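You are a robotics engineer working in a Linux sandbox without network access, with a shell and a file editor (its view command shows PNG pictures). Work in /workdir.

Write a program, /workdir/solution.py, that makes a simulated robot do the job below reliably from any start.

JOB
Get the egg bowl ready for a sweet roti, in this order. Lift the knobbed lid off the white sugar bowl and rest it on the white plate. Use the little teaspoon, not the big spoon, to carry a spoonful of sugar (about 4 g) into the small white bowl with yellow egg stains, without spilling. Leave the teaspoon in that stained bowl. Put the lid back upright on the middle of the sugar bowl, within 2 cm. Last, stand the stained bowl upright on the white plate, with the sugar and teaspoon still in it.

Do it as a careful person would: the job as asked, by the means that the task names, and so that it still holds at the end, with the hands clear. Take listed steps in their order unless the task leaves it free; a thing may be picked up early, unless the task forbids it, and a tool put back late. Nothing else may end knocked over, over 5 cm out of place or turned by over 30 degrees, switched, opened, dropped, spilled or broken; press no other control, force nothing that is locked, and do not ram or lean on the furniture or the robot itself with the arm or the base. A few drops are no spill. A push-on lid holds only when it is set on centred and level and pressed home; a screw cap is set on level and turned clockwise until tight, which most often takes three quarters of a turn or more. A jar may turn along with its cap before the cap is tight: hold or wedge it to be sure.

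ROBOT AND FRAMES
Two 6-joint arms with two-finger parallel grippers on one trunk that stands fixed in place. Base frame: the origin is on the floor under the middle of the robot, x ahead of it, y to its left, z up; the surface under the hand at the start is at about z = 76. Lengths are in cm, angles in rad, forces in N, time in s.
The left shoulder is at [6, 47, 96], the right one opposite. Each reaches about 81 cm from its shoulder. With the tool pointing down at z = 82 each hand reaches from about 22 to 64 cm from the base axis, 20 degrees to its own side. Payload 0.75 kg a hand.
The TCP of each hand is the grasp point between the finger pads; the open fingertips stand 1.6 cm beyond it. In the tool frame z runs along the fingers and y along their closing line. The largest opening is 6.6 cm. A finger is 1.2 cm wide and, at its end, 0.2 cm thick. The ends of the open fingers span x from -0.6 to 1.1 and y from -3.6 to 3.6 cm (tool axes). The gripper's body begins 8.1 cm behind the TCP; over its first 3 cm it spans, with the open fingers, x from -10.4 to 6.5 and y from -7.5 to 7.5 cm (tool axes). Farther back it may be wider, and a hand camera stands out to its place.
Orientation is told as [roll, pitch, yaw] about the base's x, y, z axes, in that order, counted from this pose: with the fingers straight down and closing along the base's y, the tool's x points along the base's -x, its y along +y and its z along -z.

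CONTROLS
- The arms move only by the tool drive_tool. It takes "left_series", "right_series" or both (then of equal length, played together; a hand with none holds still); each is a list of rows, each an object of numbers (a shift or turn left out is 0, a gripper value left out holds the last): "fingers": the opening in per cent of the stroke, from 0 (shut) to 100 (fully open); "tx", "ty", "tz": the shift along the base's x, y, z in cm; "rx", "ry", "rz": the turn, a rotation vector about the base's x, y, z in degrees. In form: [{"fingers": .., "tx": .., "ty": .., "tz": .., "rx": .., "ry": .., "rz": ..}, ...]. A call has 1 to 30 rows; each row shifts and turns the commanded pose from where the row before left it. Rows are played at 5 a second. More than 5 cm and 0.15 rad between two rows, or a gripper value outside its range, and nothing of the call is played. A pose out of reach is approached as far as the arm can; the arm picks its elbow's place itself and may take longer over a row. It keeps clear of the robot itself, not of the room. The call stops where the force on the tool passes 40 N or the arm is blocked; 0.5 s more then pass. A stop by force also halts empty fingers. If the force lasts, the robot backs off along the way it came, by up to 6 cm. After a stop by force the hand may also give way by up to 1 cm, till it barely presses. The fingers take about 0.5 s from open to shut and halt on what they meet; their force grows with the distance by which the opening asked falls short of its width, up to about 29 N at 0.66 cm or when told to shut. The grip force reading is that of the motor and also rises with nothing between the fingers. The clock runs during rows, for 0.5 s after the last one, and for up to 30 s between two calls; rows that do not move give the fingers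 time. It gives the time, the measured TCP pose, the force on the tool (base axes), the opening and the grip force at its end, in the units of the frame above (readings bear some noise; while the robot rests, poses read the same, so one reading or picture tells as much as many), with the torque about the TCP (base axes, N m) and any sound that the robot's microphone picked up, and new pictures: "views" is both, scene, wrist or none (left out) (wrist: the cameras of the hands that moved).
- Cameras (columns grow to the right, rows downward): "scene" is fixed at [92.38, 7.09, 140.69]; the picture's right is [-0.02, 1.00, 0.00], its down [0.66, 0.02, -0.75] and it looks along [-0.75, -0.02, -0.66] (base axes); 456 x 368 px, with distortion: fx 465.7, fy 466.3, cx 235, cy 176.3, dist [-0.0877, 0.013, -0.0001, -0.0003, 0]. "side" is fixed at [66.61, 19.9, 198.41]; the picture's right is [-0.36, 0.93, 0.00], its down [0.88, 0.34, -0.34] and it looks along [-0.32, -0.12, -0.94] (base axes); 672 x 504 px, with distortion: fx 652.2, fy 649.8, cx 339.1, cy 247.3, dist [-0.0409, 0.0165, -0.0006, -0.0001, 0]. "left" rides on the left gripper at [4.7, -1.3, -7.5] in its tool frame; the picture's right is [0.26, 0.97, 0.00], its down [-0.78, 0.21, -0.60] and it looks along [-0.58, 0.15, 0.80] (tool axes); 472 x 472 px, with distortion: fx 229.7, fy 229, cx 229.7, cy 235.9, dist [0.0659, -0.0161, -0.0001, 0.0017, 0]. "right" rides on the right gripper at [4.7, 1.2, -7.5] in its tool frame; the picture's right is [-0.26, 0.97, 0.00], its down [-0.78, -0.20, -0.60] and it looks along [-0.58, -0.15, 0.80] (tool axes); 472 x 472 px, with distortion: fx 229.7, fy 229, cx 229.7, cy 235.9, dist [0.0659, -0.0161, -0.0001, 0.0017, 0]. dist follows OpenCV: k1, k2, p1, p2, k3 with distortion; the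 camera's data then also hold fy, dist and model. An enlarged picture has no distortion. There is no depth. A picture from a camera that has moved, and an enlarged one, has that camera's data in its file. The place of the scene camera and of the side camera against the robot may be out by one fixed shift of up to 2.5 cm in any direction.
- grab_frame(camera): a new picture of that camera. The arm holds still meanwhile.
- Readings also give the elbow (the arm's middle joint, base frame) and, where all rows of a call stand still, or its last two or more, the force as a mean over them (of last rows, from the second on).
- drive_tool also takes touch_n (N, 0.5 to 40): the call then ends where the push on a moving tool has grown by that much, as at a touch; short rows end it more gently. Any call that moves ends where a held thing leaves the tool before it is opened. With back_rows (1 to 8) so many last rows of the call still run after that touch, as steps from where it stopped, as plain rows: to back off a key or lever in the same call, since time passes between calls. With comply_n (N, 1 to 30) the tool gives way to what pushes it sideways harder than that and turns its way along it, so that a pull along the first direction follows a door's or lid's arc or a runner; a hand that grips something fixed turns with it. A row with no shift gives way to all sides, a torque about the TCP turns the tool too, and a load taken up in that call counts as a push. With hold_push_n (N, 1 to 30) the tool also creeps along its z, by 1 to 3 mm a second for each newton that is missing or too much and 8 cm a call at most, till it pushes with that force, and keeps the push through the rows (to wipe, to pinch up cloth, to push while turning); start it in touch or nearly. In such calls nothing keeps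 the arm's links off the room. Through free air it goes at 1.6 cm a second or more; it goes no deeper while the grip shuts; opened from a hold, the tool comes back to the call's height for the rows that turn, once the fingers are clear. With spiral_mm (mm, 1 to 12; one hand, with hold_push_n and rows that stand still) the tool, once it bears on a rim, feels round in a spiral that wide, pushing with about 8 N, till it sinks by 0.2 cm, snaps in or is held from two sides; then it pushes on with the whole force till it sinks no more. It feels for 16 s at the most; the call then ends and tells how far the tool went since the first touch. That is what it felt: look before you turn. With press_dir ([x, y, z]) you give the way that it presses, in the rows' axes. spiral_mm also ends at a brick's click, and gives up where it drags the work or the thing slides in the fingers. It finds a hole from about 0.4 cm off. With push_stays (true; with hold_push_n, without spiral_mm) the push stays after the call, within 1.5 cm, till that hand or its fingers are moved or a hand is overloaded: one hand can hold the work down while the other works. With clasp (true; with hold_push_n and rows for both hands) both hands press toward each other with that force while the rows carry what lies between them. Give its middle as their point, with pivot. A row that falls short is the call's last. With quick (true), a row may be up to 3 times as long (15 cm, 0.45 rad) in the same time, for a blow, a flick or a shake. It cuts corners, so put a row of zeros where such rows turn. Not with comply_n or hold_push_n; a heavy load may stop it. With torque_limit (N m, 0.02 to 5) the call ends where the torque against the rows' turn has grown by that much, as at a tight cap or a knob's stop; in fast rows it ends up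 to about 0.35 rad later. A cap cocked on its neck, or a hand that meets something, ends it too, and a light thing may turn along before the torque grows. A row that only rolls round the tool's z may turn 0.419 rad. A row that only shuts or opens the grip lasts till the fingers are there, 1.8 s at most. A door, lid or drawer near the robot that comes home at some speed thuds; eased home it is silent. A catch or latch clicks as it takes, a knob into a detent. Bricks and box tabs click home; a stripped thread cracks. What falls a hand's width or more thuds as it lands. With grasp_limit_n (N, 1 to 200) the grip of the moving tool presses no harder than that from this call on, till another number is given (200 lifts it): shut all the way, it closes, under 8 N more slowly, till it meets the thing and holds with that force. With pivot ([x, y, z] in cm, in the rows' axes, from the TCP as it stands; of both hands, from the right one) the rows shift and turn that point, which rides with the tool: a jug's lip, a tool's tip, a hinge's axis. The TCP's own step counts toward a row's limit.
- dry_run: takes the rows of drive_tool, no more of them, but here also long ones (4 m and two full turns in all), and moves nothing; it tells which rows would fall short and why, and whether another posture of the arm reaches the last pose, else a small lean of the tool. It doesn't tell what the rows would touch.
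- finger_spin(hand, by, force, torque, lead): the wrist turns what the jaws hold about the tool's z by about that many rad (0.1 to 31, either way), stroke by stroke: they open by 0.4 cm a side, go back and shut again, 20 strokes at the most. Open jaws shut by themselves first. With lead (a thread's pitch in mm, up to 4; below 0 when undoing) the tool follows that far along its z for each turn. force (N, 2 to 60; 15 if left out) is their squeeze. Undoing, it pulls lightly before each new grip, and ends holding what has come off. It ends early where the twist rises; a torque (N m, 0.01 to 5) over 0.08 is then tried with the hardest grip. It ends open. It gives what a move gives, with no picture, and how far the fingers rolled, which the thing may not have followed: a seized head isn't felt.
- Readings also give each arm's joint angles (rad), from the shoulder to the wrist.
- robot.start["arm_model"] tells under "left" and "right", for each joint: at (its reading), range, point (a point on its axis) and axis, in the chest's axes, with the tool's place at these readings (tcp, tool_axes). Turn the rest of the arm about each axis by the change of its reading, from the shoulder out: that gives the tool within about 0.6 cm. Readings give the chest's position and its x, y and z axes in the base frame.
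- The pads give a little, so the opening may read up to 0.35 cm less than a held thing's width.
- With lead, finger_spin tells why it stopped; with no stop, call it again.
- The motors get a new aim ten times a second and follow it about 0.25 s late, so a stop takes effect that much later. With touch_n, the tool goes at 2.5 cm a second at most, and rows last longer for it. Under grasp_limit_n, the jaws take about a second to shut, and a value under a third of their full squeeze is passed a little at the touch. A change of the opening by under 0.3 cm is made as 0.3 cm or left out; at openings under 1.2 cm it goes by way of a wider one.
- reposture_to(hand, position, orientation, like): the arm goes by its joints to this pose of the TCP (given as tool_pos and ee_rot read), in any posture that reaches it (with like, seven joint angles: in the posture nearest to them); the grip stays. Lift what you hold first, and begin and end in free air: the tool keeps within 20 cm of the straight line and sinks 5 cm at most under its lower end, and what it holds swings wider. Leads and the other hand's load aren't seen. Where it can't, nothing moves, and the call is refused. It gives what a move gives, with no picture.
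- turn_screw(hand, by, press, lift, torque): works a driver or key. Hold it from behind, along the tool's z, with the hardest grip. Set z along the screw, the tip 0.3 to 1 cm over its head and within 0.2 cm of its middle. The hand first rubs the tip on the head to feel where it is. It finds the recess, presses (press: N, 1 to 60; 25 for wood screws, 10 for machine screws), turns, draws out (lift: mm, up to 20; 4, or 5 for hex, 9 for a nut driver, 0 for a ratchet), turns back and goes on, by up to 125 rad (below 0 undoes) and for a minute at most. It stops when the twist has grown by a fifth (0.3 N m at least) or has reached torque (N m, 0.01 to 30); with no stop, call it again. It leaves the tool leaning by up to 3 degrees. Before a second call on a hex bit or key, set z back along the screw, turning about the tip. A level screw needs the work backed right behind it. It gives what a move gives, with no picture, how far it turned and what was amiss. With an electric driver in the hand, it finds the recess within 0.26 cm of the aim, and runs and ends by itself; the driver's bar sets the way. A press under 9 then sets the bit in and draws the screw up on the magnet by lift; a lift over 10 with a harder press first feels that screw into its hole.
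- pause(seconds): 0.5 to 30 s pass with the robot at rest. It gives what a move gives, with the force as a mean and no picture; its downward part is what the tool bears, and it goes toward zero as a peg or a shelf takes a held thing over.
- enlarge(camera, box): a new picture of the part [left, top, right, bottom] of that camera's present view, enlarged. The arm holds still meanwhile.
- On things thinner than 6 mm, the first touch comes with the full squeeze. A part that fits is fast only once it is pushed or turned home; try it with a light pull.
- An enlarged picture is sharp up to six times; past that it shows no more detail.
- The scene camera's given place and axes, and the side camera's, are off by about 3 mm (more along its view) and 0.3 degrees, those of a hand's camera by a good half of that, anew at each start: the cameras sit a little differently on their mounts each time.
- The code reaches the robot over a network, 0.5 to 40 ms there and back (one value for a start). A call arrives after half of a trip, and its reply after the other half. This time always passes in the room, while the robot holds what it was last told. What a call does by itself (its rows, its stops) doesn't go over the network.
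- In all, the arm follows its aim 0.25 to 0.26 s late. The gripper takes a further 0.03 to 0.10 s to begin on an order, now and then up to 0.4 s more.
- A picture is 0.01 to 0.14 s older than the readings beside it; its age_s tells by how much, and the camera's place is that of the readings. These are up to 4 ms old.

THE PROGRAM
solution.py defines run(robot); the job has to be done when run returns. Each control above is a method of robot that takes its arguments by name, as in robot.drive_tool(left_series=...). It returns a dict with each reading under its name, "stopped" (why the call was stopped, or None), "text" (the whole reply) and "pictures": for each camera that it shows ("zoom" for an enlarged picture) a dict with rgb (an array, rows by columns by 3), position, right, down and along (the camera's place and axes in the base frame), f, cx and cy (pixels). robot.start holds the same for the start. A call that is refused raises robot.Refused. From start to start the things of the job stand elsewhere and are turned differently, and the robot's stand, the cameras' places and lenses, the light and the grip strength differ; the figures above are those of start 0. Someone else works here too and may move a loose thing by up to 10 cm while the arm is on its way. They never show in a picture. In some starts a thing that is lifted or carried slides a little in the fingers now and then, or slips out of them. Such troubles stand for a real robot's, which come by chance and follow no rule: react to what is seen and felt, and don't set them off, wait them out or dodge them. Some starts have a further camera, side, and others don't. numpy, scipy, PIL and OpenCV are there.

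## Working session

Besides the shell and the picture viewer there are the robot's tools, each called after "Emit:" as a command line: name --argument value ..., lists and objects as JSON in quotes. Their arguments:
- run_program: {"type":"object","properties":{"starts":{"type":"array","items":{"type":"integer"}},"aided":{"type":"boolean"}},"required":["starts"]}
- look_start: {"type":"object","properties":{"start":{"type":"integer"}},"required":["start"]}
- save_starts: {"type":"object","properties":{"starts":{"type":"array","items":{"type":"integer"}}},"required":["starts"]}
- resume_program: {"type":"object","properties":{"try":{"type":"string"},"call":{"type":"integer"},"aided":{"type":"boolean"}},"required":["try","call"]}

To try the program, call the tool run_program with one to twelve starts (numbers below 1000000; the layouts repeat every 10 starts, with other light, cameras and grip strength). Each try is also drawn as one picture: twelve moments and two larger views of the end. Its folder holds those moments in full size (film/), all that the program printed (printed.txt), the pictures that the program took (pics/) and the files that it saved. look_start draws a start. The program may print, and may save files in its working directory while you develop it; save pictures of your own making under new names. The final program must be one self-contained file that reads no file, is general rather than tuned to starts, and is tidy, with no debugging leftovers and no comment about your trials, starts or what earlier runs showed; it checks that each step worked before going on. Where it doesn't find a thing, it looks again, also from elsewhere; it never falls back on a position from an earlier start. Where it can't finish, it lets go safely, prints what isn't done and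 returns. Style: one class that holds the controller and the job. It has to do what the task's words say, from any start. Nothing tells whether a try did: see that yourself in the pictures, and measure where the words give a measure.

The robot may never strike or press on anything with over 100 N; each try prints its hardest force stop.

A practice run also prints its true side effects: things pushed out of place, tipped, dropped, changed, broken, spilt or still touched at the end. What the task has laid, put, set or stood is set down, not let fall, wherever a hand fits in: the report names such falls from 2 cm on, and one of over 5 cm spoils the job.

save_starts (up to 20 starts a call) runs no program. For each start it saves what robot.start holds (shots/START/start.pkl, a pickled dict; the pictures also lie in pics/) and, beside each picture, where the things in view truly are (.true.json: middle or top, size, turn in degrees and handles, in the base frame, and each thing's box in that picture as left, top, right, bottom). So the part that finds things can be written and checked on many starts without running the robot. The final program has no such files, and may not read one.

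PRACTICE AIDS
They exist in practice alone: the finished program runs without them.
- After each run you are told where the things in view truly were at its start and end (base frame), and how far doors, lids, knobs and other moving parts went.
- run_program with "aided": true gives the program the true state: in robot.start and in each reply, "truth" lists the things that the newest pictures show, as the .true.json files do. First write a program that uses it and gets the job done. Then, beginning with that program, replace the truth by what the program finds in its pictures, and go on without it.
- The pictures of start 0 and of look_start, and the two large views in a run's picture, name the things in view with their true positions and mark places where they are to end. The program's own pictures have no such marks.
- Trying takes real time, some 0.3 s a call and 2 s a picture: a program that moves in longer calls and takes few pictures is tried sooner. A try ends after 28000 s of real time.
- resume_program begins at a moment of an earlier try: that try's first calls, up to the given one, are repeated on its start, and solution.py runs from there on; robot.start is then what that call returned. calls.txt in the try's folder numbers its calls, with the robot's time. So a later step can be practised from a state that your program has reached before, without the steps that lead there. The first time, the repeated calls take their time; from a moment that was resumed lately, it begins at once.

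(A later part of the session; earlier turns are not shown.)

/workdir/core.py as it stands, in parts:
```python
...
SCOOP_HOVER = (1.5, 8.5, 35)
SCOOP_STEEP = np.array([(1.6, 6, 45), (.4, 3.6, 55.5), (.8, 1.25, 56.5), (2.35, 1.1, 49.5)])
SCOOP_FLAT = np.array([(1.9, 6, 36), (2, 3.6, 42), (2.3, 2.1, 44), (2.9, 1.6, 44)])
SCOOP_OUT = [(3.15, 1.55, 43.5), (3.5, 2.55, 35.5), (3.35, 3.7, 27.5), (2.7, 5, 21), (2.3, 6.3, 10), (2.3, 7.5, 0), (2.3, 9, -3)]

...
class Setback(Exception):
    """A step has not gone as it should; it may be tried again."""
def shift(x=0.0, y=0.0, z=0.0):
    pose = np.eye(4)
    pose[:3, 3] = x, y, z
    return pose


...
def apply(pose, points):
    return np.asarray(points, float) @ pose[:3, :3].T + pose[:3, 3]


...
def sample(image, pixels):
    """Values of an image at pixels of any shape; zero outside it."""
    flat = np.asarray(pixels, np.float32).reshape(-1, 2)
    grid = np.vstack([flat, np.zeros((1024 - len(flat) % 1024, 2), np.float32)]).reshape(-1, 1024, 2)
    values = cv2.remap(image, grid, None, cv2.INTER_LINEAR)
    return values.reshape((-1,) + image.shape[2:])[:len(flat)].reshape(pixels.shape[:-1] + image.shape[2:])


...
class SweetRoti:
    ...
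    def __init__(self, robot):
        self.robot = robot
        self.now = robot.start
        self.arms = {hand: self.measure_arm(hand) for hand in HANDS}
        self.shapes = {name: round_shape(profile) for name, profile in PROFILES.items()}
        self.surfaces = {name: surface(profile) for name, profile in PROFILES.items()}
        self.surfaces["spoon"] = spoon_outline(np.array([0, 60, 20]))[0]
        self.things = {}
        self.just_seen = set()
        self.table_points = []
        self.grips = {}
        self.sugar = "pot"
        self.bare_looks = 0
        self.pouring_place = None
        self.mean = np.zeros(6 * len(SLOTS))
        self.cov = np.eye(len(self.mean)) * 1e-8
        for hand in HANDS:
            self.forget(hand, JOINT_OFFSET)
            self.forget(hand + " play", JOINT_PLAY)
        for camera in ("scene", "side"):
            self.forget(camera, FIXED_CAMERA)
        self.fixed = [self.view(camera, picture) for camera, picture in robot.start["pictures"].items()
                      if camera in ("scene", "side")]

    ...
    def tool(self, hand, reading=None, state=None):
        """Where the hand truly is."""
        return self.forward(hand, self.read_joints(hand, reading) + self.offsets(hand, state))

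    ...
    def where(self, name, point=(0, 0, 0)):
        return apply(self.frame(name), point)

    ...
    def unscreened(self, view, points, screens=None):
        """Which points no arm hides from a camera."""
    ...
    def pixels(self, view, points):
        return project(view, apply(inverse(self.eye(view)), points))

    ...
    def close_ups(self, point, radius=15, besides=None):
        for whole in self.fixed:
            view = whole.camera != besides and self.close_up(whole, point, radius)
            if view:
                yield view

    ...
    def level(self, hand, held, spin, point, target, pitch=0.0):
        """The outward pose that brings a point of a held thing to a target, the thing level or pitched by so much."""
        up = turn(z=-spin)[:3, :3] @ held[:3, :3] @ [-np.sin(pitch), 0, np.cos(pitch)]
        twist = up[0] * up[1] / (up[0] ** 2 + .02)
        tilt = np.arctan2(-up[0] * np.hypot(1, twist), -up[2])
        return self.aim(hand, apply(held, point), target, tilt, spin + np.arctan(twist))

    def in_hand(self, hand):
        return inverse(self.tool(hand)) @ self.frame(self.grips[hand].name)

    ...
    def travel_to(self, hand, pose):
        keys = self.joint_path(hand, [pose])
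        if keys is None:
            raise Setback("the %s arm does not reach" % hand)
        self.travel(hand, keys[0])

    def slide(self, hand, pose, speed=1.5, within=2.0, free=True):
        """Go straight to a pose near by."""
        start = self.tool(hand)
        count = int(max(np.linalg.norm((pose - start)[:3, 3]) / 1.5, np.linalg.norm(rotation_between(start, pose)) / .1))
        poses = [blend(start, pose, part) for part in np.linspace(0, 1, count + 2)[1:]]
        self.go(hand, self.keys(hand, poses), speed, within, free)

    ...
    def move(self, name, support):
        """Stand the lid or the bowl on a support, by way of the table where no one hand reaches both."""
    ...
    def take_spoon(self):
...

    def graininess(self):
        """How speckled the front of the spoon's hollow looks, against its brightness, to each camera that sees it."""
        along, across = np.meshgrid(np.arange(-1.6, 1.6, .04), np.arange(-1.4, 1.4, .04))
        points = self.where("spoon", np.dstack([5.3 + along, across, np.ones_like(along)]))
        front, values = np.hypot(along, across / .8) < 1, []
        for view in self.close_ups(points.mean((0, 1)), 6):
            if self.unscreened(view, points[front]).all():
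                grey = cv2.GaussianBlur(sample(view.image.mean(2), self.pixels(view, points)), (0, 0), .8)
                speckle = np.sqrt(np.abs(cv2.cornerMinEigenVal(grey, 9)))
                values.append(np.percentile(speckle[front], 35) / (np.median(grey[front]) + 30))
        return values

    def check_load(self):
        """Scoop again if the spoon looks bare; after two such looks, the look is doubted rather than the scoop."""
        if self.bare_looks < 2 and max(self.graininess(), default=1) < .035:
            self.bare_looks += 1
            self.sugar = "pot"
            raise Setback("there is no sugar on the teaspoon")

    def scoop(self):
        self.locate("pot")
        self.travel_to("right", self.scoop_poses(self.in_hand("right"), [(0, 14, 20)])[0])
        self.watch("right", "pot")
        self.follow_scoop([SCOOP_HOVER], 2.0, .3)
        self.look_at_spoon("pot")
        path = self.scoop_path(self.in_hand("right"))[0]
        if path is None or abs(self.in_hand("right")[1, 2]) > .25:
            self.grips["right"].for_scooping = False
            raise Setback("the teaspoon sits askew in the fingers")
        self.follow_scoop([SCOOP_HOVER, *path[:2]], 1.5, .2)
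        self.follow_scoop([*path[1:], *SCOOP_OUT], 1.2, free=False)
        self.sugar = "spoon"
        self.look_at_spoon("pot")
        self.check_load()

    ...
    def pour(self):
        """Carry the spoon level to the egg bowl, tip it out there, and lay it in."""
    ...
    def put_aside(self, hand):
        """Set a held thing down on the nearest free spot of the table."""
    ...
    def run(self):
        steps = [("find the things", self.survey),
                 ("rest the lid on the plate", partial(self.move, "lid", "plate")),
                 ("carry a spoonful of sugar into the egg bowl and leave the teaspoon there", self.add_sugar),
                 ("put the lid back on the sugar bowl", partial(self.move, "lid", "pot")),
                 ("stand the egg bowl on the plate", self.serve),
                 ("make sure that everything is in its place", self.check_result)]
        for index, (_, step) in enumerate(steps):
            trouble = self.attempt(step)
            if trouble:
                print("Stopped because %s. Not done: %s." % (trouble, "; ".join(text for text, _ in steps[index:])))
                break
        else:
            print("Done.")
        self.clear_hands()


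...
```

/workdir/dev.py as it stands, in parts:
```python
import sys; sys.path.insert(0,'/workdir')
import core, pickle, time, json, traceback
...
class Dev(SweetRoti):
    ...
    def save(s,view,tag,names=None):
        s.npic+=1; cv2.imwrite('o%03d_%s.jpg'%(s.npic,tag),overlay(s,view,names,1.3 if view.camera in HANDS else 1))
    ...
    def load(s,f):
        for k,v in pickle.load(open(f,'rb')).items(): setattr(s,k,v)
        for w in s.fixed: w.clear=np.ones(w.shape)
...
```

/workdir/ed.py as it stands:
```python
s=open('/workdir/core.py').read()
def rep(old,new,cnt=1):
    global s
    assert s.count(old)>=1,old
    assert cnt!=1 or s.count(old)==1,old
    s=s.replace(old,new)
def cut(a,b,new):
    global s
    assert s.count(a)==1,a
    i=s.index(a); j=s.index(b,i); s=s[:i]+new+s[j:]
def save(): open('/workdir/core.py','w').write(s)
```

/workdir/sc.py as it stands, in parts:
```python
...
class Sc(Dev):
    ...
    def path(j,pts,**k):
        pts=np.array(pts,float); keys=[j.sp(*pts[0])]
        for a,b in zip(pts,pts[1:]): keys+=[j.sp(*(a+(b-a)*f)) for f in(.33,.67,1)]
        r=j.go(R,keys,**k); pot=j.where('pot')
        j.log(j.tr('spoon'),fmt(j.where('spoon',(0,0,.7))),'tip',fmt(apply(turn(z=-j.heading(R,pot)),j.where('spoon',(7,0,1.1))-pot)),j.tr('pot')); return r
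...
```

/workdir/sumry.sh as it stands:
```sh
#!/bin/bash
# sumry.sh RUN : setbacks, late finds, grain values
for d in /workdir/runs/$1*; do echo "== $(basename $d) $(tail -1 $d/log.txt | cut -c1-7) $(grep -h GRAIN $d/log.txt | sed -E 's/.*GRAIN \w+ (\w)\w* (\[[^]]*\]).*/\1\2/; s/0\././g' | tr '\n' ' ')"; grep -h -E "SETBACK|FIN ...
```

Emit:
resume_program --try "038_start60" --call 103 --aided true

```text
start 60: the program ran to its end; ended at 179 s after 21 calls; force stops 0; side effects: spilled 4 ml or g; teaspoon is still touched; something was spilt; picture: runs/045_start60/film.png
truly, at the start (base frame, cm): sugar bowl lid middle [43.0, -15.0, 83.6], turned 90.0 degrees; used plate middle [38.9, 25.7, 77.0], turned 125.0 degrees; teaspoon middle [35.0, 0.5, 76.7], turned 59.0 degrees; sugar bowl middle [43.0, -15.0, 79.2], turned 90.0 degrees; small white bowl middle [49.0, -1.9, 79.1], turned 90.0 degrees; eggshell chip middle [52.0, 6.6, 76.2], turned 90.0 degrees; steel spoon middle [55.4, -8.8, 76.7], turned 27.0 degrees; square steel pan middle [66.0, 7.4, 81.0], turned 56.0 degrees; big-blistered roti middle [62.3, -33.2, 80.4]
truly, at the end (base frame, cm): sugar bowl lid middle [39.1, 25.6, 78.4], turned 122.0 degrees; used plate middle [38.9, 25.7, 77.0], turned 125.0 degrees; teaspoon middle [39.3, -17.9, 84.0], turned 41.0 degrees; sugar bowl middle [43.0, -15.0, 79.2], turned 90.0 degrees; small white bowl middle [49.0, -1.9, 79.1], turned 90.0 degrees; steel spoon middle [55.4, -8.8, 76.7], turned 27.0 degrees; big-blistered roti middle [62.3, -33.2, 80.4]; dough ball middle [39.5, 49.1, 78.1]; eggshell chip middle [52.0, 6.6, 76.2], turned 90.0 degrees; dough ball middle [39.2, 57.6, 78.1]; dough ball middle [47.9,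 49.5, 78.1]; dough tray middle [43.5, 58.0, 76.9], turned 92.0 degrees; dough ball middle [47.6, 58.0, 78.1]; dark-freckled roti middle [61.7, -49.7, 80.3]; dough ball middle [39.0, 66.2, 78.1]; fried dough scrap middle [76.6, -18.1, 79.8], turned 90.0 degrees
```

Emit:
resume_program --try "038_start96" --call 68 --aided true

```text
start 96: the program ran to its end; ended at 126 s after 21 calls; force stops 0; side effects: spilled 5 ml or g; teaspoon is still touched; something was spilt; picture: runs/046_start96/film.png
truly, at the start (base frame, cm): sugar bowl lid middle [43.0, -15.0, 83.6], turned 90.0 degrees; used plate middle [41.3, 22.6, 77.0], turned 150.0 degrees; teaspoon middle [32.3, -0.3, 76.7], turned 86.0 degrees; sugar bowl middle [43.0, -15.0, 79.2], turned 90.0 degrees; small white bowl middle [49.0, -1.9, 79.1], turned 90.0 degrees; steel spoon middle [55.4, -8.8, 76.7], turned 27.0 degrees; big-blistered roti middle [62.3, -33.2, 80.4]; eggshell chip middle [52.0, 6.6, 76.2], turned 90.0 degrees; dark-freckled roti middle [61.8, -49.7, 80.3]; square steel pan middle [66.0, 7.4, 81.0], turned 56.0 degrees; fried dough scrap middle [76.6, -18.1, 79.8], turned 90.0 degrees
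truly, at the end (base frame, cm): sugar bowl lid middle [41.5, 22.5, 78.4], turned 115.0 degrees; used plate middle [41.3, 22.6, 77.0], turned 150.0 degrees; teaspoon middle [39.3, -18.2, 84.1], turned 40.0 degrees; sugar bowl middle [43.0, -15.0, 79.2], turned 90.0 degrees; small white bowl middle [49.0, -1.9, 79.1], turned 90.0 degrees; steel spoon middle [55.4, -8.8, 76.7], turned 27.0 degrees; big-blistered roti middle [62.3, -33.2, 80.4]; dough ball middle [39.5, 49.2, 78.1]; eggshell chip middle [52.0, 6.6, 76.2], turned 90.0 degrees; dough ball middle [39.2, 57.6, 78.1]; dough ball middle [47.9, 49.5, 78.1]; gas knob middle [29.3, -49.2, 66.0], turned to 0.0 degrees (shut 0.0, open 150.0); dough tray middle [43.5, 58.0, 76.9], turned 92.0 degrees; dough ball middle [47.6, 58.0, 78.1]; dark-freckled roti middle [61.8, -49.7, 80.3]; dough ball middle [38.9, 66.2, 78.1]
truly, parts that move: gas knob turns from 0 (shut) to 150 (open) degrees: 0 at the start, 0 to 0 on the way, 0 at the end
```

Emit:
resume_program --try "038_start92" --call 113 --aided true

```text
start 92: the program ran to its end; ended at 204 s after 22 calls; force stops 0; side effects: spilled 5 ml or g; teaspoon is still touched; something was spilt; picture: runs/047_start92/film.png
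truly, at the start (base frame, cm): sugar bowl lid middle [43.0, -15.0, 83.6], turned 90.0 degrees; used plate middle [36.1, 25.2, 77.0], turned -77.0 degrees; teaspoon middle [33.5, -11.4, 76.7], turned 86.0 degrees; sugar bowl middle [43.0, -15.0, 79.2], turned 90.0 degrees; small white bowl middle [49.0, -1.9, 79.1], turned 90.0 degrees; eggshell chip middle [52.0, 6.6, 76.2], turned 90.0 degrees; steel spoon middle [55.4, -8.8, 76.7], turned 27.0 degrees; square steel pan middle [66.0, 7.4, 81.0], turned 56.0 degrees
truly, at the end (base frame, cm): sugar bowl lid middle [36.3, 24.9, 78.4], turned 113.0 degrees; used plate middle [36.1, 25.2, 77.0], turned -77.0 degrees; teaspoon middle [38.7, -17.2, 84.1], turned 29.0 degrees; sugar bowl middle [43.1, -14.9, 79.2], turned 90.0 degrees; small white bowl middle [49.0, -1.9, 79.1], turned 90.0 degrees; steel spoon middle [55.4, -8.8, 76.7], turned 27.0 degrees; big-blistered roti middle [62.3, -33.2, 80.4]; dough ball middle [39.5, 49.1, 78.1]; eggshell chip middle [52.0, 6.6, 76.2], turned 90.0 degrees; dough ball middle [47.9, 49.5, 78.1]; gas knob middle [29.3, -49.3, 66.0], turned to 0.0 degrees (shut 0.0, open 150.0); dough tray middle [43.5, 58.0, 76.9], turned 92.0 degrees; dough ball middle [47.6, 58.0, 78.1]; dark-freckled roti middle [61.7, -49.7, 80.3]; square steel pan middle [66.0, 7.4, 81.0], turned 56.0 degrees; fried dough scrap middle [76.6, -18.1, 79.8], turned 90.0 degrees
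truly, parts that move: gas knob turns from 0 (shut) to 150 (open) degrees: 0 at the start, 0 to 0 on the way, 0 at the end
```

```bash
cd /workdir && python3 - <<'E'
from ed import *
rep("(.8, 1.25, 56.5), (2.35, 1.1, 49.5)])","(.8, 1.3, 56), (2.3, 1.15, 49)])")
rep("SCOOP_OUT = [(3.15, 1.55, 43.5), (3.5, 2.55, 35.5), (3.35, 3.7, 27.5), (2.7, 5, 21), (2.3, 6.3, 10), (2.3, 7.5, 0), (2.3, 9, -3)]","""SCOOP_OUT = [(3.12, 1.65, 43.2), (3.42, 2.68, 35.2), (3.27, 3.8, 27.2), (2.7, 5, 21), (2.3, 6.3, 10), (2.3, 7.5, 0),
             (2.3, 9, -3)]""")
save()
E
cat > solution.py <<'E'
import sys; sys.path.insert(0,'/workdir')
from dev import *
class Stage(Dev):
    staged=False
    def add_sugar(s):
        if s.staged: return super().add_sugar()
        if 'right' not in s.grips: s.take_spoon()
        s.scoop()
        lay=s.lay_spoon; s.lay_spoon=lambda roll:None
        s.pour(); del s.lay_spoon
        s.slide('right',shift(z=8)@s.tool('right'))
        p=s.where('bowl')+[-14,-1,0]
        s.travel_to('right',s.level('right',s.in_hand('right'),0,(0,0,0),p+[0,0,9]))
        s.put_aside('right'); s.staged=True
    def serve(s):
        if not getattr(s,'served',0): s.served=1; s.move('bowl','plate')
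        super().serve()
def run(robot):
    Stage(robot).run()
E
```

```text
(no output)
```

Emit:
run_program --starts '[56,61,62]' --aided true

```text
start 56: the program ran to its end; ended at 380 s after 258 calls; force stops 0; side effects: none; picture: runs/048_start56/film.png
truly, at the start (base frame, cm): sugar bowl lid middle [43.0, -15.0, 83.6], turned 90.0 degrees; used plate middle [41.3, 22.6, 77.0], turned 150.0 degrees; teaspoon middle [32.3, -0.3, 76.7], turned 86.0 degrees; sugar bowl middle [43.0, -15.0, 79.2], turned 90.0 degrees; small white bowl middle [49.0, -1.9, 79.1], turned 90.0 degrees; steel spoon middle [55.4, -8.8, 76.7], turned 27.0 degrees; eggshell chip middle [52.0, 6.6, 76.2], turned 90.0 degrees; big-blistered roti middle [62.3, -33.2, 80.4]
truly, at the end (base frame, cm): sugar bowl lid middle [43.1, -15.1, 83.6], turned 85.0 degrees; used plate middle [41.3, 22.6, 77.0], turned 150.0 degrees; teaspoon middle [43.8, 19.7, 81.5], turned 128.0 degrees; sugar bowl middle [43.0, -15.0, 79.2], turned 90.0 degrees; small white bowl middle [41.4, 22.4, 79.7], turned 101.0 degrees; dough ball middle [39.0, 66.2, 78.1]; dough ball middle [39.2, 57.6, 78.1]; dough ball middle [39.5, 49.1, 78.1]; dough tray middle [43.5, 58.0, 76.9], turned 92.0 degrees; dough ball middle [47.4, 66.6, 78.1]; dough ball middle [47.6, 58.0, 78.1]; gas knob middle [29.3, -49.3, 66.0], turned to 0.0 degrees (shut 0.0, open 150.0); dough ball middle [47.9, 49.5, 78.1]; dinner plate middle [42.5, 88.0, 79.0], turned 180.0 degrees; dinner plate middle [42.5, 88.0, 78.3], turned 150.0 degrees; dinner plate middle [42.5, 88.0, 77.7], turned 120.0 degrees
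truly, parts that move: gas knob turns from 0 (shut) to 150 (open) degrees: 0 at the start, 0 to 0 on the way, 0 at the end

start 61: the program ran to its end; ended at 550 s after 344 calls; force stops 0; side effects: none; picture: runs/048_start61/film.png
truly, at the start (base frame, cm): sugar bowl lid middle [48.0, -10.0, 83.6], turned 90.0 degrees; used plate middle [45.2, 27.2, 77.0], turned 10.0 degrees; teaspoon middle [38.1, -0.5, 76.7], turned 75.0 degrees; sugar bowl middle [48.0, -10.0, 79.2], turned 90.0 degrees; small white bowl middle [54.0, 3.1, 79.1], turned 90.0 degrees; eggshell chip middle [57.0, 11.6, 76.2], turned 90.0 degrees; dough ball middle [44.5, 54.1, 78.1]; square steel pan middle [71.0, 12.4, 81.0], turned 56.0 degrees; steel spoon middle [60.4, -3.8, 76.7], turned 27.0 degrees
truly, at the end (base frame, cm): sugar bowl lid middle [48.2, -10.0, 83.6], turned 89.0 degrees; used plate middle [45.2, 27.2, 77.0], turned 10.0 degrees; teaspoon middle [47.3, 24.3, 81.4], turned 122.0 degrees; sugar bowl middle [48.0, -10.0, 79.2], turned 89.0 degrees; small white bowl middle [45.5, 27.0, 79.7], turned 107.0 degrees; dough ball middle [44.2, 62.6, 78.1]; dough ball middle [44.0, 71.2, 78.1]; dough ball middle [44.5, 54.1, 78.1]; gas knob middle [34.3, -44.3, 66.0], turned to 0.0 degrees (shut 0.0, open 150.0); dough tray middle [48.5, 63.0, 76.9], turned 92.0 degrees; dough ball middle [52.6, 63.0, 78.1]; dough ball middle [52.4, 71.6, 78.1]; dough ball middle [52.9, 54.5, 78.1]
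truly, parts that move: gas knob turns from 0 (shut) to 150 (open) degrees: 0 at the start, 0 to 0 on the way, 0 at the end

start 62: the program ran to its end; ended at 498 s after 353 calls; force stops 0; side effects: none; picture: runs/048_start62/film.png
truly, at the start (base frame, cm): sugar bowl lid middle [43.0, -15.0, 83.6], turned 90.0 degrees; used plate middle [36.1, 25.2, 77.0], turned -77.0 degrees; teaspoon middle [33.5, -11.4, 76.7], turned 86.0 degrees; sugar bowl middle [43.0, -15.0, 79.2], turned 90.0 degrees; small white bowl middle [49.0, -1.9, 79.1], turned 90.0 degrees; eggshell chip middle [52.0, 6.6, 76.2], turned 90.0 degrees; steel spoon middle [55.4, -8.8, 76.7], turned 27.0 degrees
truly, at the end (base frame, cm): sugar bowl lid middle [43.1, -14.9, 83.6], turned 89.0 degrees; used plate middle [36.1, 25.2, 77.0], turned -77.0 degrees; teaspoon middle [33.0, 24.2, 81.4], turned 16.0 degrees; sugar bowl middle [43.0, -14.9, 79.2], turned 90.0 degrees; small white bowl middle [36.3, 25.2, 79.7], turned 140.0 degrees; dough ball middle [39.5, 49.1, 78.1]; dough ball middle [39.2, 57.6, 78.1]; dough ball middle [47.9, 49.5, 78.1]; dough tray middle [43.5, 58.0, 76.9], turned 92.0 degrees; gas knob middle [29.3, -49.3, 66.0], turned to 0.0 degrees (shut 0.0, open 150.0); dough ball middle [47.6, 58.0, 78.1]; dough ball middle [39.0, 66.2, 78.1]; big-blistered roti middle [62.3, -33.2, 80.4]; dough ball middle [47.4, 66.6, 78.1]; dark-freckled roti middle [61.7, -49.7, 80.3]
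truly, parts that move: gas knob turns from 0 (shut) to 150 (open) degrees: 0 at the start, 0 to 0 on the way, 0 at the end
```

```bash
cd /workdir && N=12 ./sumry.sh 048; for s in 61 62; do echo == $s; grep -E " > (move|pick|take_back|add_sugar|serve|turn|put_aside|lay_spoon|scoop|pour|set_down)|SETBACK" runs/048_start$s/log.txt | sed -E 's/ +/ /g' | cut -c1-70 | tr '\n' ';'; echo; done
```

```text
== 048_start56  378.9  p[.017,.01] s[.112,.15] s[.116,.142] b[.081,.027] b[.004,.007] 
 229.7 FIND 57 scene lid True .43/1.0 .38/0.7 .80/1.0 [43.2,-15.3,81.8] pot
 250.5 SETBACK set_down the left arm was stopped: stopped in row 15 (left hand): the held thing left the tool; the commanded pose 
== 048_start61  548.5  p[.012,.017] s[.093,.124] s[.125,.132] b[.065,.017] b[.001,.015] 
 96.4 FIND 30 scene spoon True .62/1.0 .62/1.0 .12/0.3 .29/1.0 [42.4,-7.9,76.0] None
 120.5 SETBACK pick the teaspoon is not where it was
 344.8 FIND 71 scene lid True .64/0.8 .34/1.0 .33/1.0 .77/0.7 [48.2,-10.2,81.8] pot
== 048_start62  496.4  p[.013,.014] s[.11,.15] s[.137,.133] b[.058,.042] b[.0,.001] 
 86.0 SETBACK pick the teaspoon is not where it was
== 61
 14.9 > move lid plate; 14.9 > pick left lid [0.91] 0.0; 43.7 > set_down left plate; 72.2 > pick right spoon [-2.8,0.73]; 120.5 SETBACK pick the teaspoon is not where it was; 135.0 > turn_spoon; 135.0 > pick right spoon [-5.0,0.55,3.14,0.0] 3.141592653589793; 185.2 > pick right spoon [-2.8,0.73]; 217.1 > scoop; 253.4 > pour; 281.1 > put_aside right; 292.4 > move lid pot; 292.4 > pick left lid [0.91] 0.0; 318.2 > set_down left pot; 344.8 > move bowl plate; 344.8 > pick left bowl [0.31,1.57,0.0] 1.5707963267948966; 361.1 > set_down left plate; 384.0 > serve; 384.0 > take_back_bowl; 384.0 > pick left bowl [0.31,1.57,0.0] 1.5707963267948966; 397.8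 > set_down left [54.0,3.0,76.0]; 423.0 > add_sugar; 423.0 > pick right spoon [-2.8,0.84]; 461.9 > pour; 477.8 > lay_spoon -60; 490.2 > move bowl plate; 490.2 > pick left bowl [0.31,1.57,0.0] 1.5707963267948966; 516.1 > set_down left plate; 548.5 > serve; 548.5 > move bowl plate;
== 62
 11.8 > move lid plate; 11.8 > pick left lid [0.91] 0.0; 38.0 > set_down left plate; 66.9 > pick right spoon [-2.8,0.73]; 86.0 SETBACK pick the teaspoon is not where it was; 101.1 > turn_spoon; 101.1 > pick right spoon [-0.6,0.3,0.0,0.0] 0; 139.0 > pick right spoon [-2.8,0.73]; 164.3 > scoop; 193.3 > pour; 215.6 > put_aside right; 227.2 > move lid pot; 227.2 > pick left lid [0.91] 0.0; 253.4 > set_down left pot; 286.9 > move bowl plate; 286.9 > pick left bowl [0.31,1.57,0.0] 1.5707963267948966; 307.5 > set_down left plate; 334.3 > serve; 334.3 > take_back_bowl; 334.3 > pick left bowl [0.31,1.57,0.0] 1.5707963267948966; 350.7 > set_down left [49.5,-1.5,76.0]; 377.2 > add_sugar; 377.2 > pick right spoon [-2.8,0.73]; 408.4 > pour; 423.6 > lay_spoon 45; 435.1 > move bowl plate; 435.1 > pick left bowl [0.31,1.57,-0.6] 1.5707963267948966; 463.9 > set_down left plate; 496.4 > serve; 496.4 > move bowl plate;
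```

View /workdir/runs/048_start62/film.png

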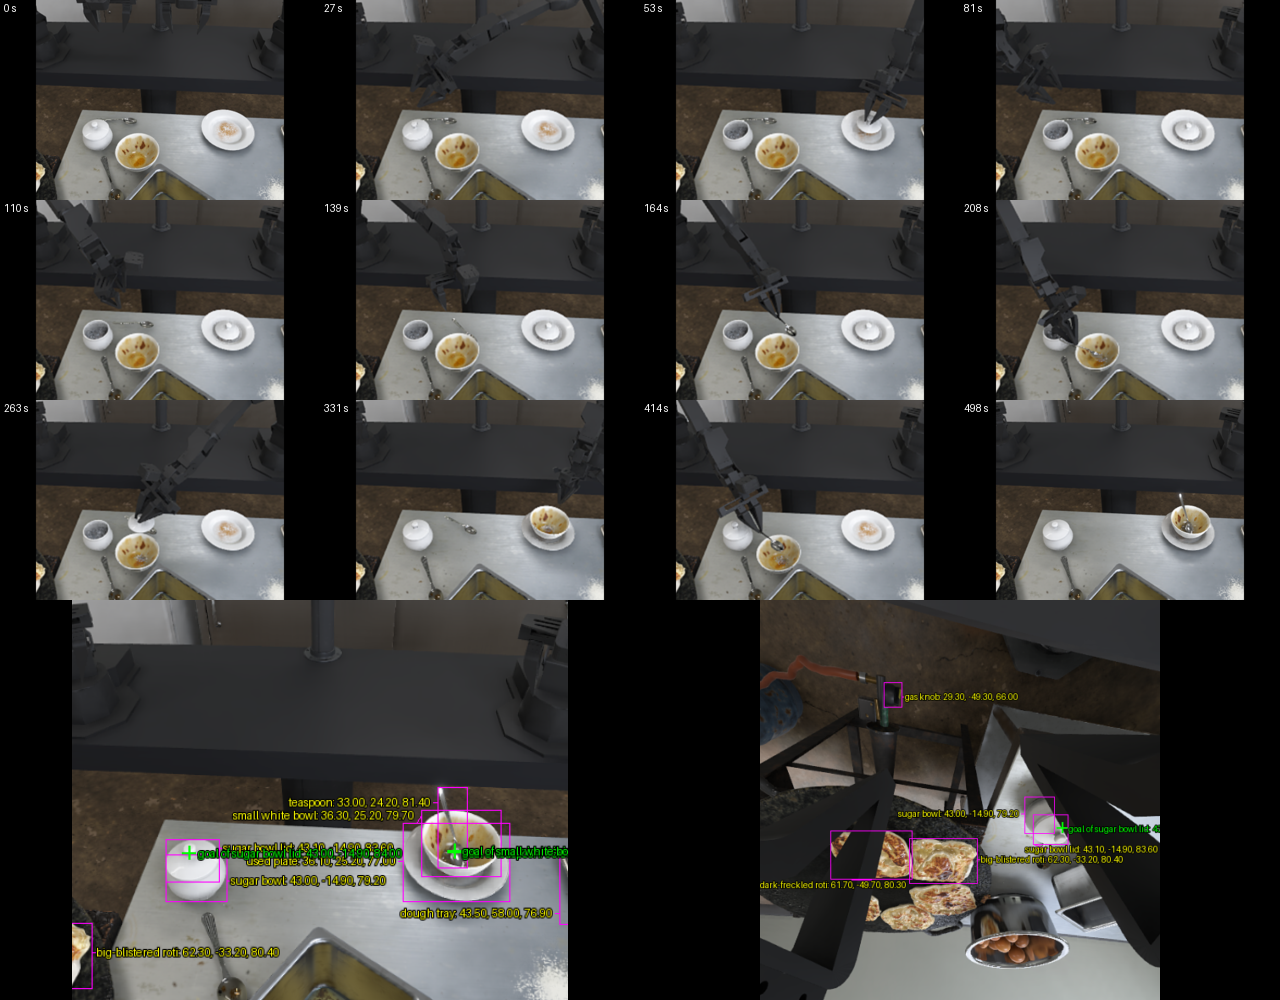

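```bash
cd /workdir && python3 - <<'E'
import pickle,glob,cv2,numpy as np
rows=[]
for d in sorted(glob.glob('runs/048*')):
  for k in (3,4):
    L=pickle.load(open(d+'/load%d.pkl'%k,'rb'))
    for lab,cam,P,f,c,im in L[-2:]:
        im=cv2.resize(im[...,::-1],(380,380)); cv2.putText(im,d[-2:]+cam+lab,(5,20),0,.7,(0,0,255),2); rows.append(im)
while len(rows)%4: rows.append(rows[0]*0)
cv2.imwrite('/tmp/m.jpg',np.vstack([np.hstack(rows[i:i+4]) for i in range(0,len(rows),4)]))
E
```

```text
(no output)
```

View /tmp/m.jpg

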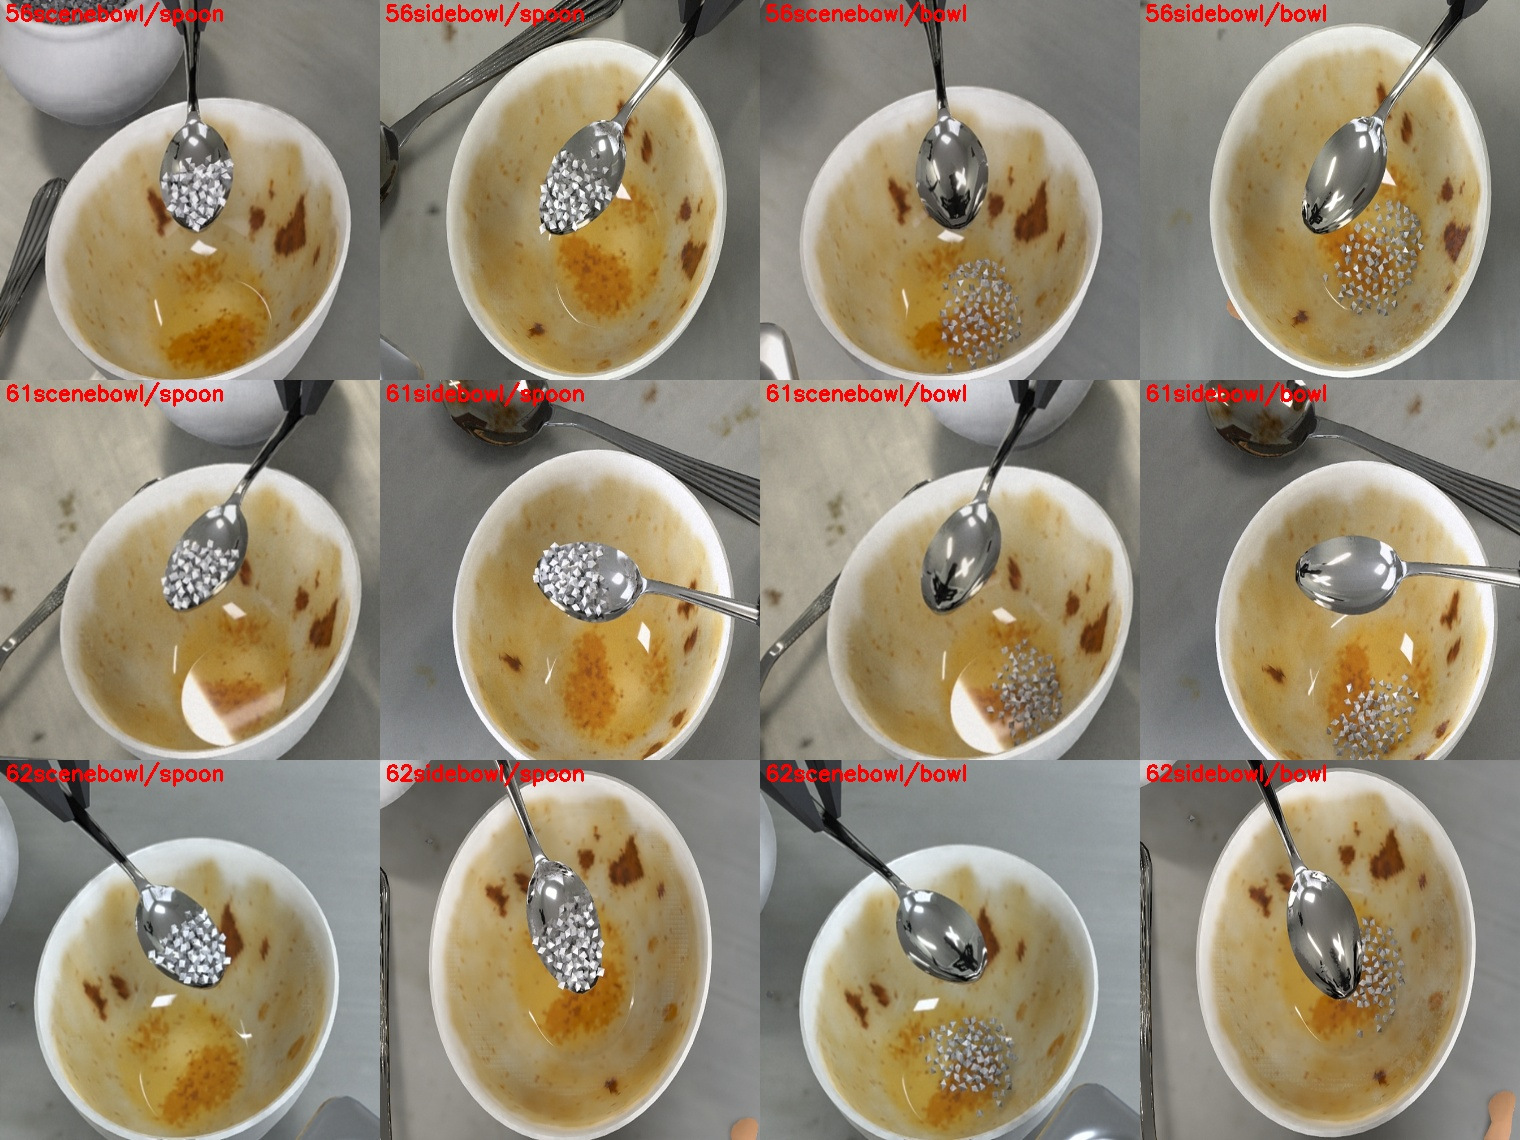

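```bash
cd /workdir && cat > ld5.py <<'E'
import pickle,glob,cv2,numpy as np,sys
from core import *
D=[]
along,across=np.meshgrid(np.arange(-1.6,1.6,.04),np.arange(-1.4,1.4,.04))
for d in sorted(glob.glob('runs/03[3-8]*')+glob.glob('runs/04[0-8]*')):
    for fn in sorted(glob.glob(d+'/load*.pkl')):
      for lab,cam,P,f,c,im in pickle.load(open(fn,'rb'))[-2:]:
        pts=apply(P,np.dstack([5.3+along,across,np.ones_like(along)])); g=sample(im.astype(np.float32).mean(2),pts[...,:2]/pts[...,2:]*f+c)
        D.append((d[5:8]+d[-2:]+fn[-5],lab,cam,cv2.GaussianBlur(g,(0,0),.8)))
print(len(D))
for win in (5,7,9):
  S=[np.sqrt(np.abs(cv2.cornerMinEigenVal(g,win))) for *_,g in D]
  for off,rad in ((0,1),(.15,.9),(0,1.15)):
    front=np.hypot(along-off,across/.8)<rad
    for p in (5,10,20,35):
      v=np.array([np.percentile(s[front],p)/(np.median(g[front])+30) for s,(*_,g) in zip(S,D)])
      full=np.array([x[1].endswith('spoon') for x in D]); lev=np.array([x[0].startswith('048') and x[0][-1]=='4' for x in D])
      print(win,off,rad,p,'full',np.percentile(v[full],[0,2,10,50]).round(3),'level empty',np.sort(v[lev]).round(3),'other',np.percentile(v[~full&~lev],[90,98]).round(3),'ratio %.2f'%(np.percentile(v[full],2)/v[lev].max()))
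E
python3 ld5.py
```

```text
322
5 0 1 5 full [0.003 0.005 0.011 0.045] level empty [0.004 0.004 0.004 0.006 0.01  0.011] other [0.005 0.006] ratio 0.45
5 0 1 10 full [0.007 0.013 0.032 0.057] level empty [0.005 0.005 0.005 0.009 0.013 0.015] other [0.006 0.007] ratio 0.85
5 0 1 20 full [0.024 0.042 0.053 0.074] level empty [0.007 0.008 0.009 0.015 0.019 0.025] other [0.008 0.009] ratio 1.70
5 0 1 35 full [0.039 0.058 0.068 0.092] level empty [0.01  0.013 0.02  0.028 0.031 0.044] other [0.011 0.014] ratio 1.32
5 0.15 0.9 5 full [0.018 0.021 0.035 0.053] level empty [0.004 0.005 0.006 0.009 0.013 0.013] other [0.005 0.006] ratio 1.64
5 0.15 0.9 10 full [0.023 0.038 0.045 0.064] level empty [0.005 0.007 0.009 0.012 0.017 0.019] other [0.006 0.008] ratio 2.04
5 0.15 0.9 20 full [0.033 0.048 0.057 0.079] level empty [0.007 0.012 0.015 0.019 0.024 0.031] other [0.008 0.01 ] ratio 1.58
5 0.15 0.9 35 full [0.043 0.061 0.07  0.095] level empty [0.014 0.023 0.031 0.035 0.039 0.051] other [0.011 0.015] ratio 1.20
5 0 1.15 5 full [0.003 0.004 0.006 0.035] level empty [0.003 0.004 0.004 0.006 0.008 0.01 ] other [0.005 0.006] ratio 0.36
5 0 1.15 10 full [0.005 0.006 0.02  0.051] level empty [0.005 0.005 0.005 0.008 0.011 0.014] other [0.006 0.007] ratio 0.46
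5 0 1.15 20 full [0.018 0.035 0.051 0.071] level empty [0.006 0.007 0.008 0.013 0.016 0.022] other [0.008 0.009] ratio 1.60
5 0 1.15 35 full [0.037 0.055 0.067 0.09 ] level empty [0.01  0.013 0.017 0.025 0.027 0.037] other [0.011 0.013] ratio 1.48
7 0 1 5 full [0.005 0.006 0.022 0.064] level empty [0.005 0.005 0.005 0.01  0.015 0.02 ] other [0.007 0.008] ratio 0.32
7 0 1 10 full [0.011 0.028 0.051 0.077] level empty [0.006 0.006 0.008 0.013 0.02  0.026] other [0.008 0.009] ratio 1.10
7 0 1 20 full [0.039 0.057 0.071 0.094] level empty [0.008 0.011 0.015 0.024 0.031 0.041] other [0.01  0.013] ratio 1.39
7 0 1 35 full [0.053 0.072 0.085 0.112] level empty [0.013 0.019 0.032 0.042 0.048 0.062] other [0.015 0.019] ratio 1.16
7 0.15 0.9 5 full [0.029 0.038 0.054 0.075] level empty [0.005 0.006 0.008 0.013 0.021 0.023] other [0.007 0.009] ratio 1.66
7 0.15 0.9 10 full [0.037 0.053 0.064 0.086] level empty [0.006 0.01  0.014 0.016 0.026 0.03 ] other [0.008 0.011] ratio 1.76
7 0.15 0.9 20 full [0.046 0.064 0.076 0.101] level empty [0.01  0.017 0.025 0.03  0.039 0.049] other [0.01  0.015] ratio 1.31
7 0.15 0.9 35 full [0.058 0.076 0.088 0.116] level empty [0.02  0.034 0.043 0.051 0.058 0.072] other [0.015 0.02 ] ratio 1.05
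7 0 1.15 5 full [0.004 0.005 0.008 0.055] level empty [0.004 0.005 0.005 0.009 0.011 0.017] other [0.007 0.008] ratio 0.28
7 0 1.15 10 full [0.007 0.012 0.033 0.071] level empty [0.006 0.006 0.007 0.012 0.016 0.023] other [0.008 0.009] ratio 0.52
7 0 1.15 20 full [0.033 0.056 0.067 0.091] level empty [0.008 0.01  0.013 0.019 0.024 0.034] other [0.01  0.012] ratio 1.63
7 0 1.15 35 full [0.051 0.071 0.085 0.111] level empty [0.012 0.017 0.027 0.037 0.04  0.055] other [0.015 0.018] ratio 1.29
9 0 1 5 full [0.007 0.009 0.032 0.077] level empty [0.006 0.006 0.006 0.014 0.021 0.028] other [0.009 0.01 ] ratio 0.31
9 0 1 10 full [0.019 0.039 0.063 0.091] level empty [0.007 0.007 0.01  0.02  0.029 0.04 ] other [0.01  0.012] ratio 1.00
9 0 1 20 full [0.051 0.068 0.082 0.108] level empty [0.009 0.013 0.022 0.033 0.042 0.056] other [0.013 0.016] ratio 1.21
9 0 1 35 full [0.063 0.081 0.096 0.124] level empty [0.017 0.027 0.042 0.058 0.065 0.081] other [0.02  0.025] ratio 1.00
9 0.15 0.9 5 full [0.042 0.047 0.067 0.09 ] level empty [0.006 0.008 0.013 0.017 0.03  0.033] other [0.009 0.011] ratio 1.43
9 0.15 0.9 10 full [0.049 0.064 0.077 0.101] level empty [0.007 0.013 0.022 0.024 0.037 0.046] other [0.01  0.014] ratio 1.39
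9 0.15 0.9 20 full [0.057 0.074 0.087 0.113] level empty [0.013 0.026 0.037 0.04  0.056 0.066] other [0.014 0.018] ratio 1.13
9 0.15 0.9 35 full [0.067 0.084 0.099 0.127] level empty [0.026 0.045 0.058 0.07  0.076 0.092] other [0.021 0.029] ratio 0.90
9 0 1.15 5 full [0.005 0.006 0.012 0.067] level empty [0.005 0.006 0.006 0.013 0.015 0.025] other [0.008 0.009] ratio 0.24
9 0 1.15 10 full [0.008 0.019 0.046 0.085] level empty [0.006 0.007 0.009 0.015 0.022 0.032] other [0.01  0.011] ratio 0.58
9 0 1.15 20 full [0.047 0.067 0.08  0.104] level empty [0.009 0.012 0.018 0.028 0.033 0.048] other [0.013 0.016] ratio 1.40
9 0 1.15 35 full [0.061 0.081 0.096 0.122] level empty [0.016 0.024 0.037 0.051 0.057 0.072] other [0.021 0.025] ratio 1.12
```

```bash
cd /workdir && python3 - <<'E'
from ed import *
cut('''    def graininess(self):''','''    def scoop(self):''','''    def graininess(self):
        """How speckled all the front of the spoon's hollow looks, for its brightness, to each camera that sees it."""
        along, across = np.meshgrid(np.arange(-1.6, 1.6, .04), np.arange(-1.4, 1.4, .04))
        points = self.where("spoon", np.dstack([5.45 + along, across, np.ones_like(along)]))
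        front, values = np.hypot(along, across / .8) < .9, []
        for view in self.close_ups(points.mean((0, 1)), 6):
            if self.unscreened(view, points[front]).all():
                grey = cv2.GaussianBlur(sample(view.image.mean(2), self.pixels(view, points)), (0, 0), .8)
                speckle = np.sqrt(np.abs(cv2.cornerMinEigenVal(grey, 5)))
                values.append(np.percentile(speckle[front], 10) / (np.median(grey[front]) + 30))
        return values

    def check_load(self):
        """Scoop again, twice at most, if the spoon looks bare."""
        values = self.graininess()
        self.sugar_seen = max(values, default=0) > .022
        if values and not self.sugar_seen and self.bare_looks < 2:
            self.bare_looks += 1
            self.sugar = "pot"
            raise Setback("there is no sugar on the teaspoon")

''')
rep('''        self.bare_looks = 0
''','''        self.sugar_seen = False
        self.bare_looks = 0
''')
rep('''        else:
            print("Done.")
''','''        else:
            print("Done." if self.sugar_seen else "Done, but no camera showed the sugar on the teaspoon.")
''')
save()
E
awk 'length>120{print FILENAME":"FNR": "$0}' core.py; python3 -m pyflakes core.py 2>&1 | head; python3 - <<'E'
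import re,ast
s=open('/workdir/core.py').read()
t=ast.parse(s)
names=[n.name for n in ast.walk(t) if isinstance(n,ast.FunctionDef)]+[x.id for n in t.body if isinstance(n,ast.Assign) for x in n.targets]+[a.name for n in t.body if isinstance(n,(ast.ImportFrom,)) for a in n.names]
print([n for n in names if len(re.findall(r'\b'+n+r'\b',s))<2])
attrs=set(re.findall(r'\b(\w+)=',s))
print([a for a in attrs if len(re.findall(r'\b'+a+r'\b',s))<2])
E
```

```text
core.py:42: SPOON_HOLLOW = np.array([(u, side * v, .8) for u, v in ((3.3, .6), (4.4, .9), (5.5, .7), (6.4, .2)) for side in (-1, 0, 1)])
core.py:902:             places += [(spoon_pose((0, 0, 0), 0, *LEANS[vessel]), self.where(vessel), 1, askew, vessel) for vessel in LEANS
core.py:1225:             if self.clearance(hand, keys, 6.6) > need and (not poses or self.load_gap(self.grips[hand].name, poses) > 1.5):
core.py:1238:         count = int(max(np.linalg.norm((pose - start)[:3, 3]) / 1.5, np.linalg.norm(rotation_between(start, pose)) / .1))
core.py:1432:         """Poses on the table, the nearest first, in which the spoon would lie ready for scooping; each with its merit."""
python3.13: No module named pyflakes
['__init__']
['strain', 'full_matrices', 'minlength', 'seconds', 'touch_n', 'grasp_limit_n', 'return_index', 'distance_upper_bound', 'like', 'orientation']
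```

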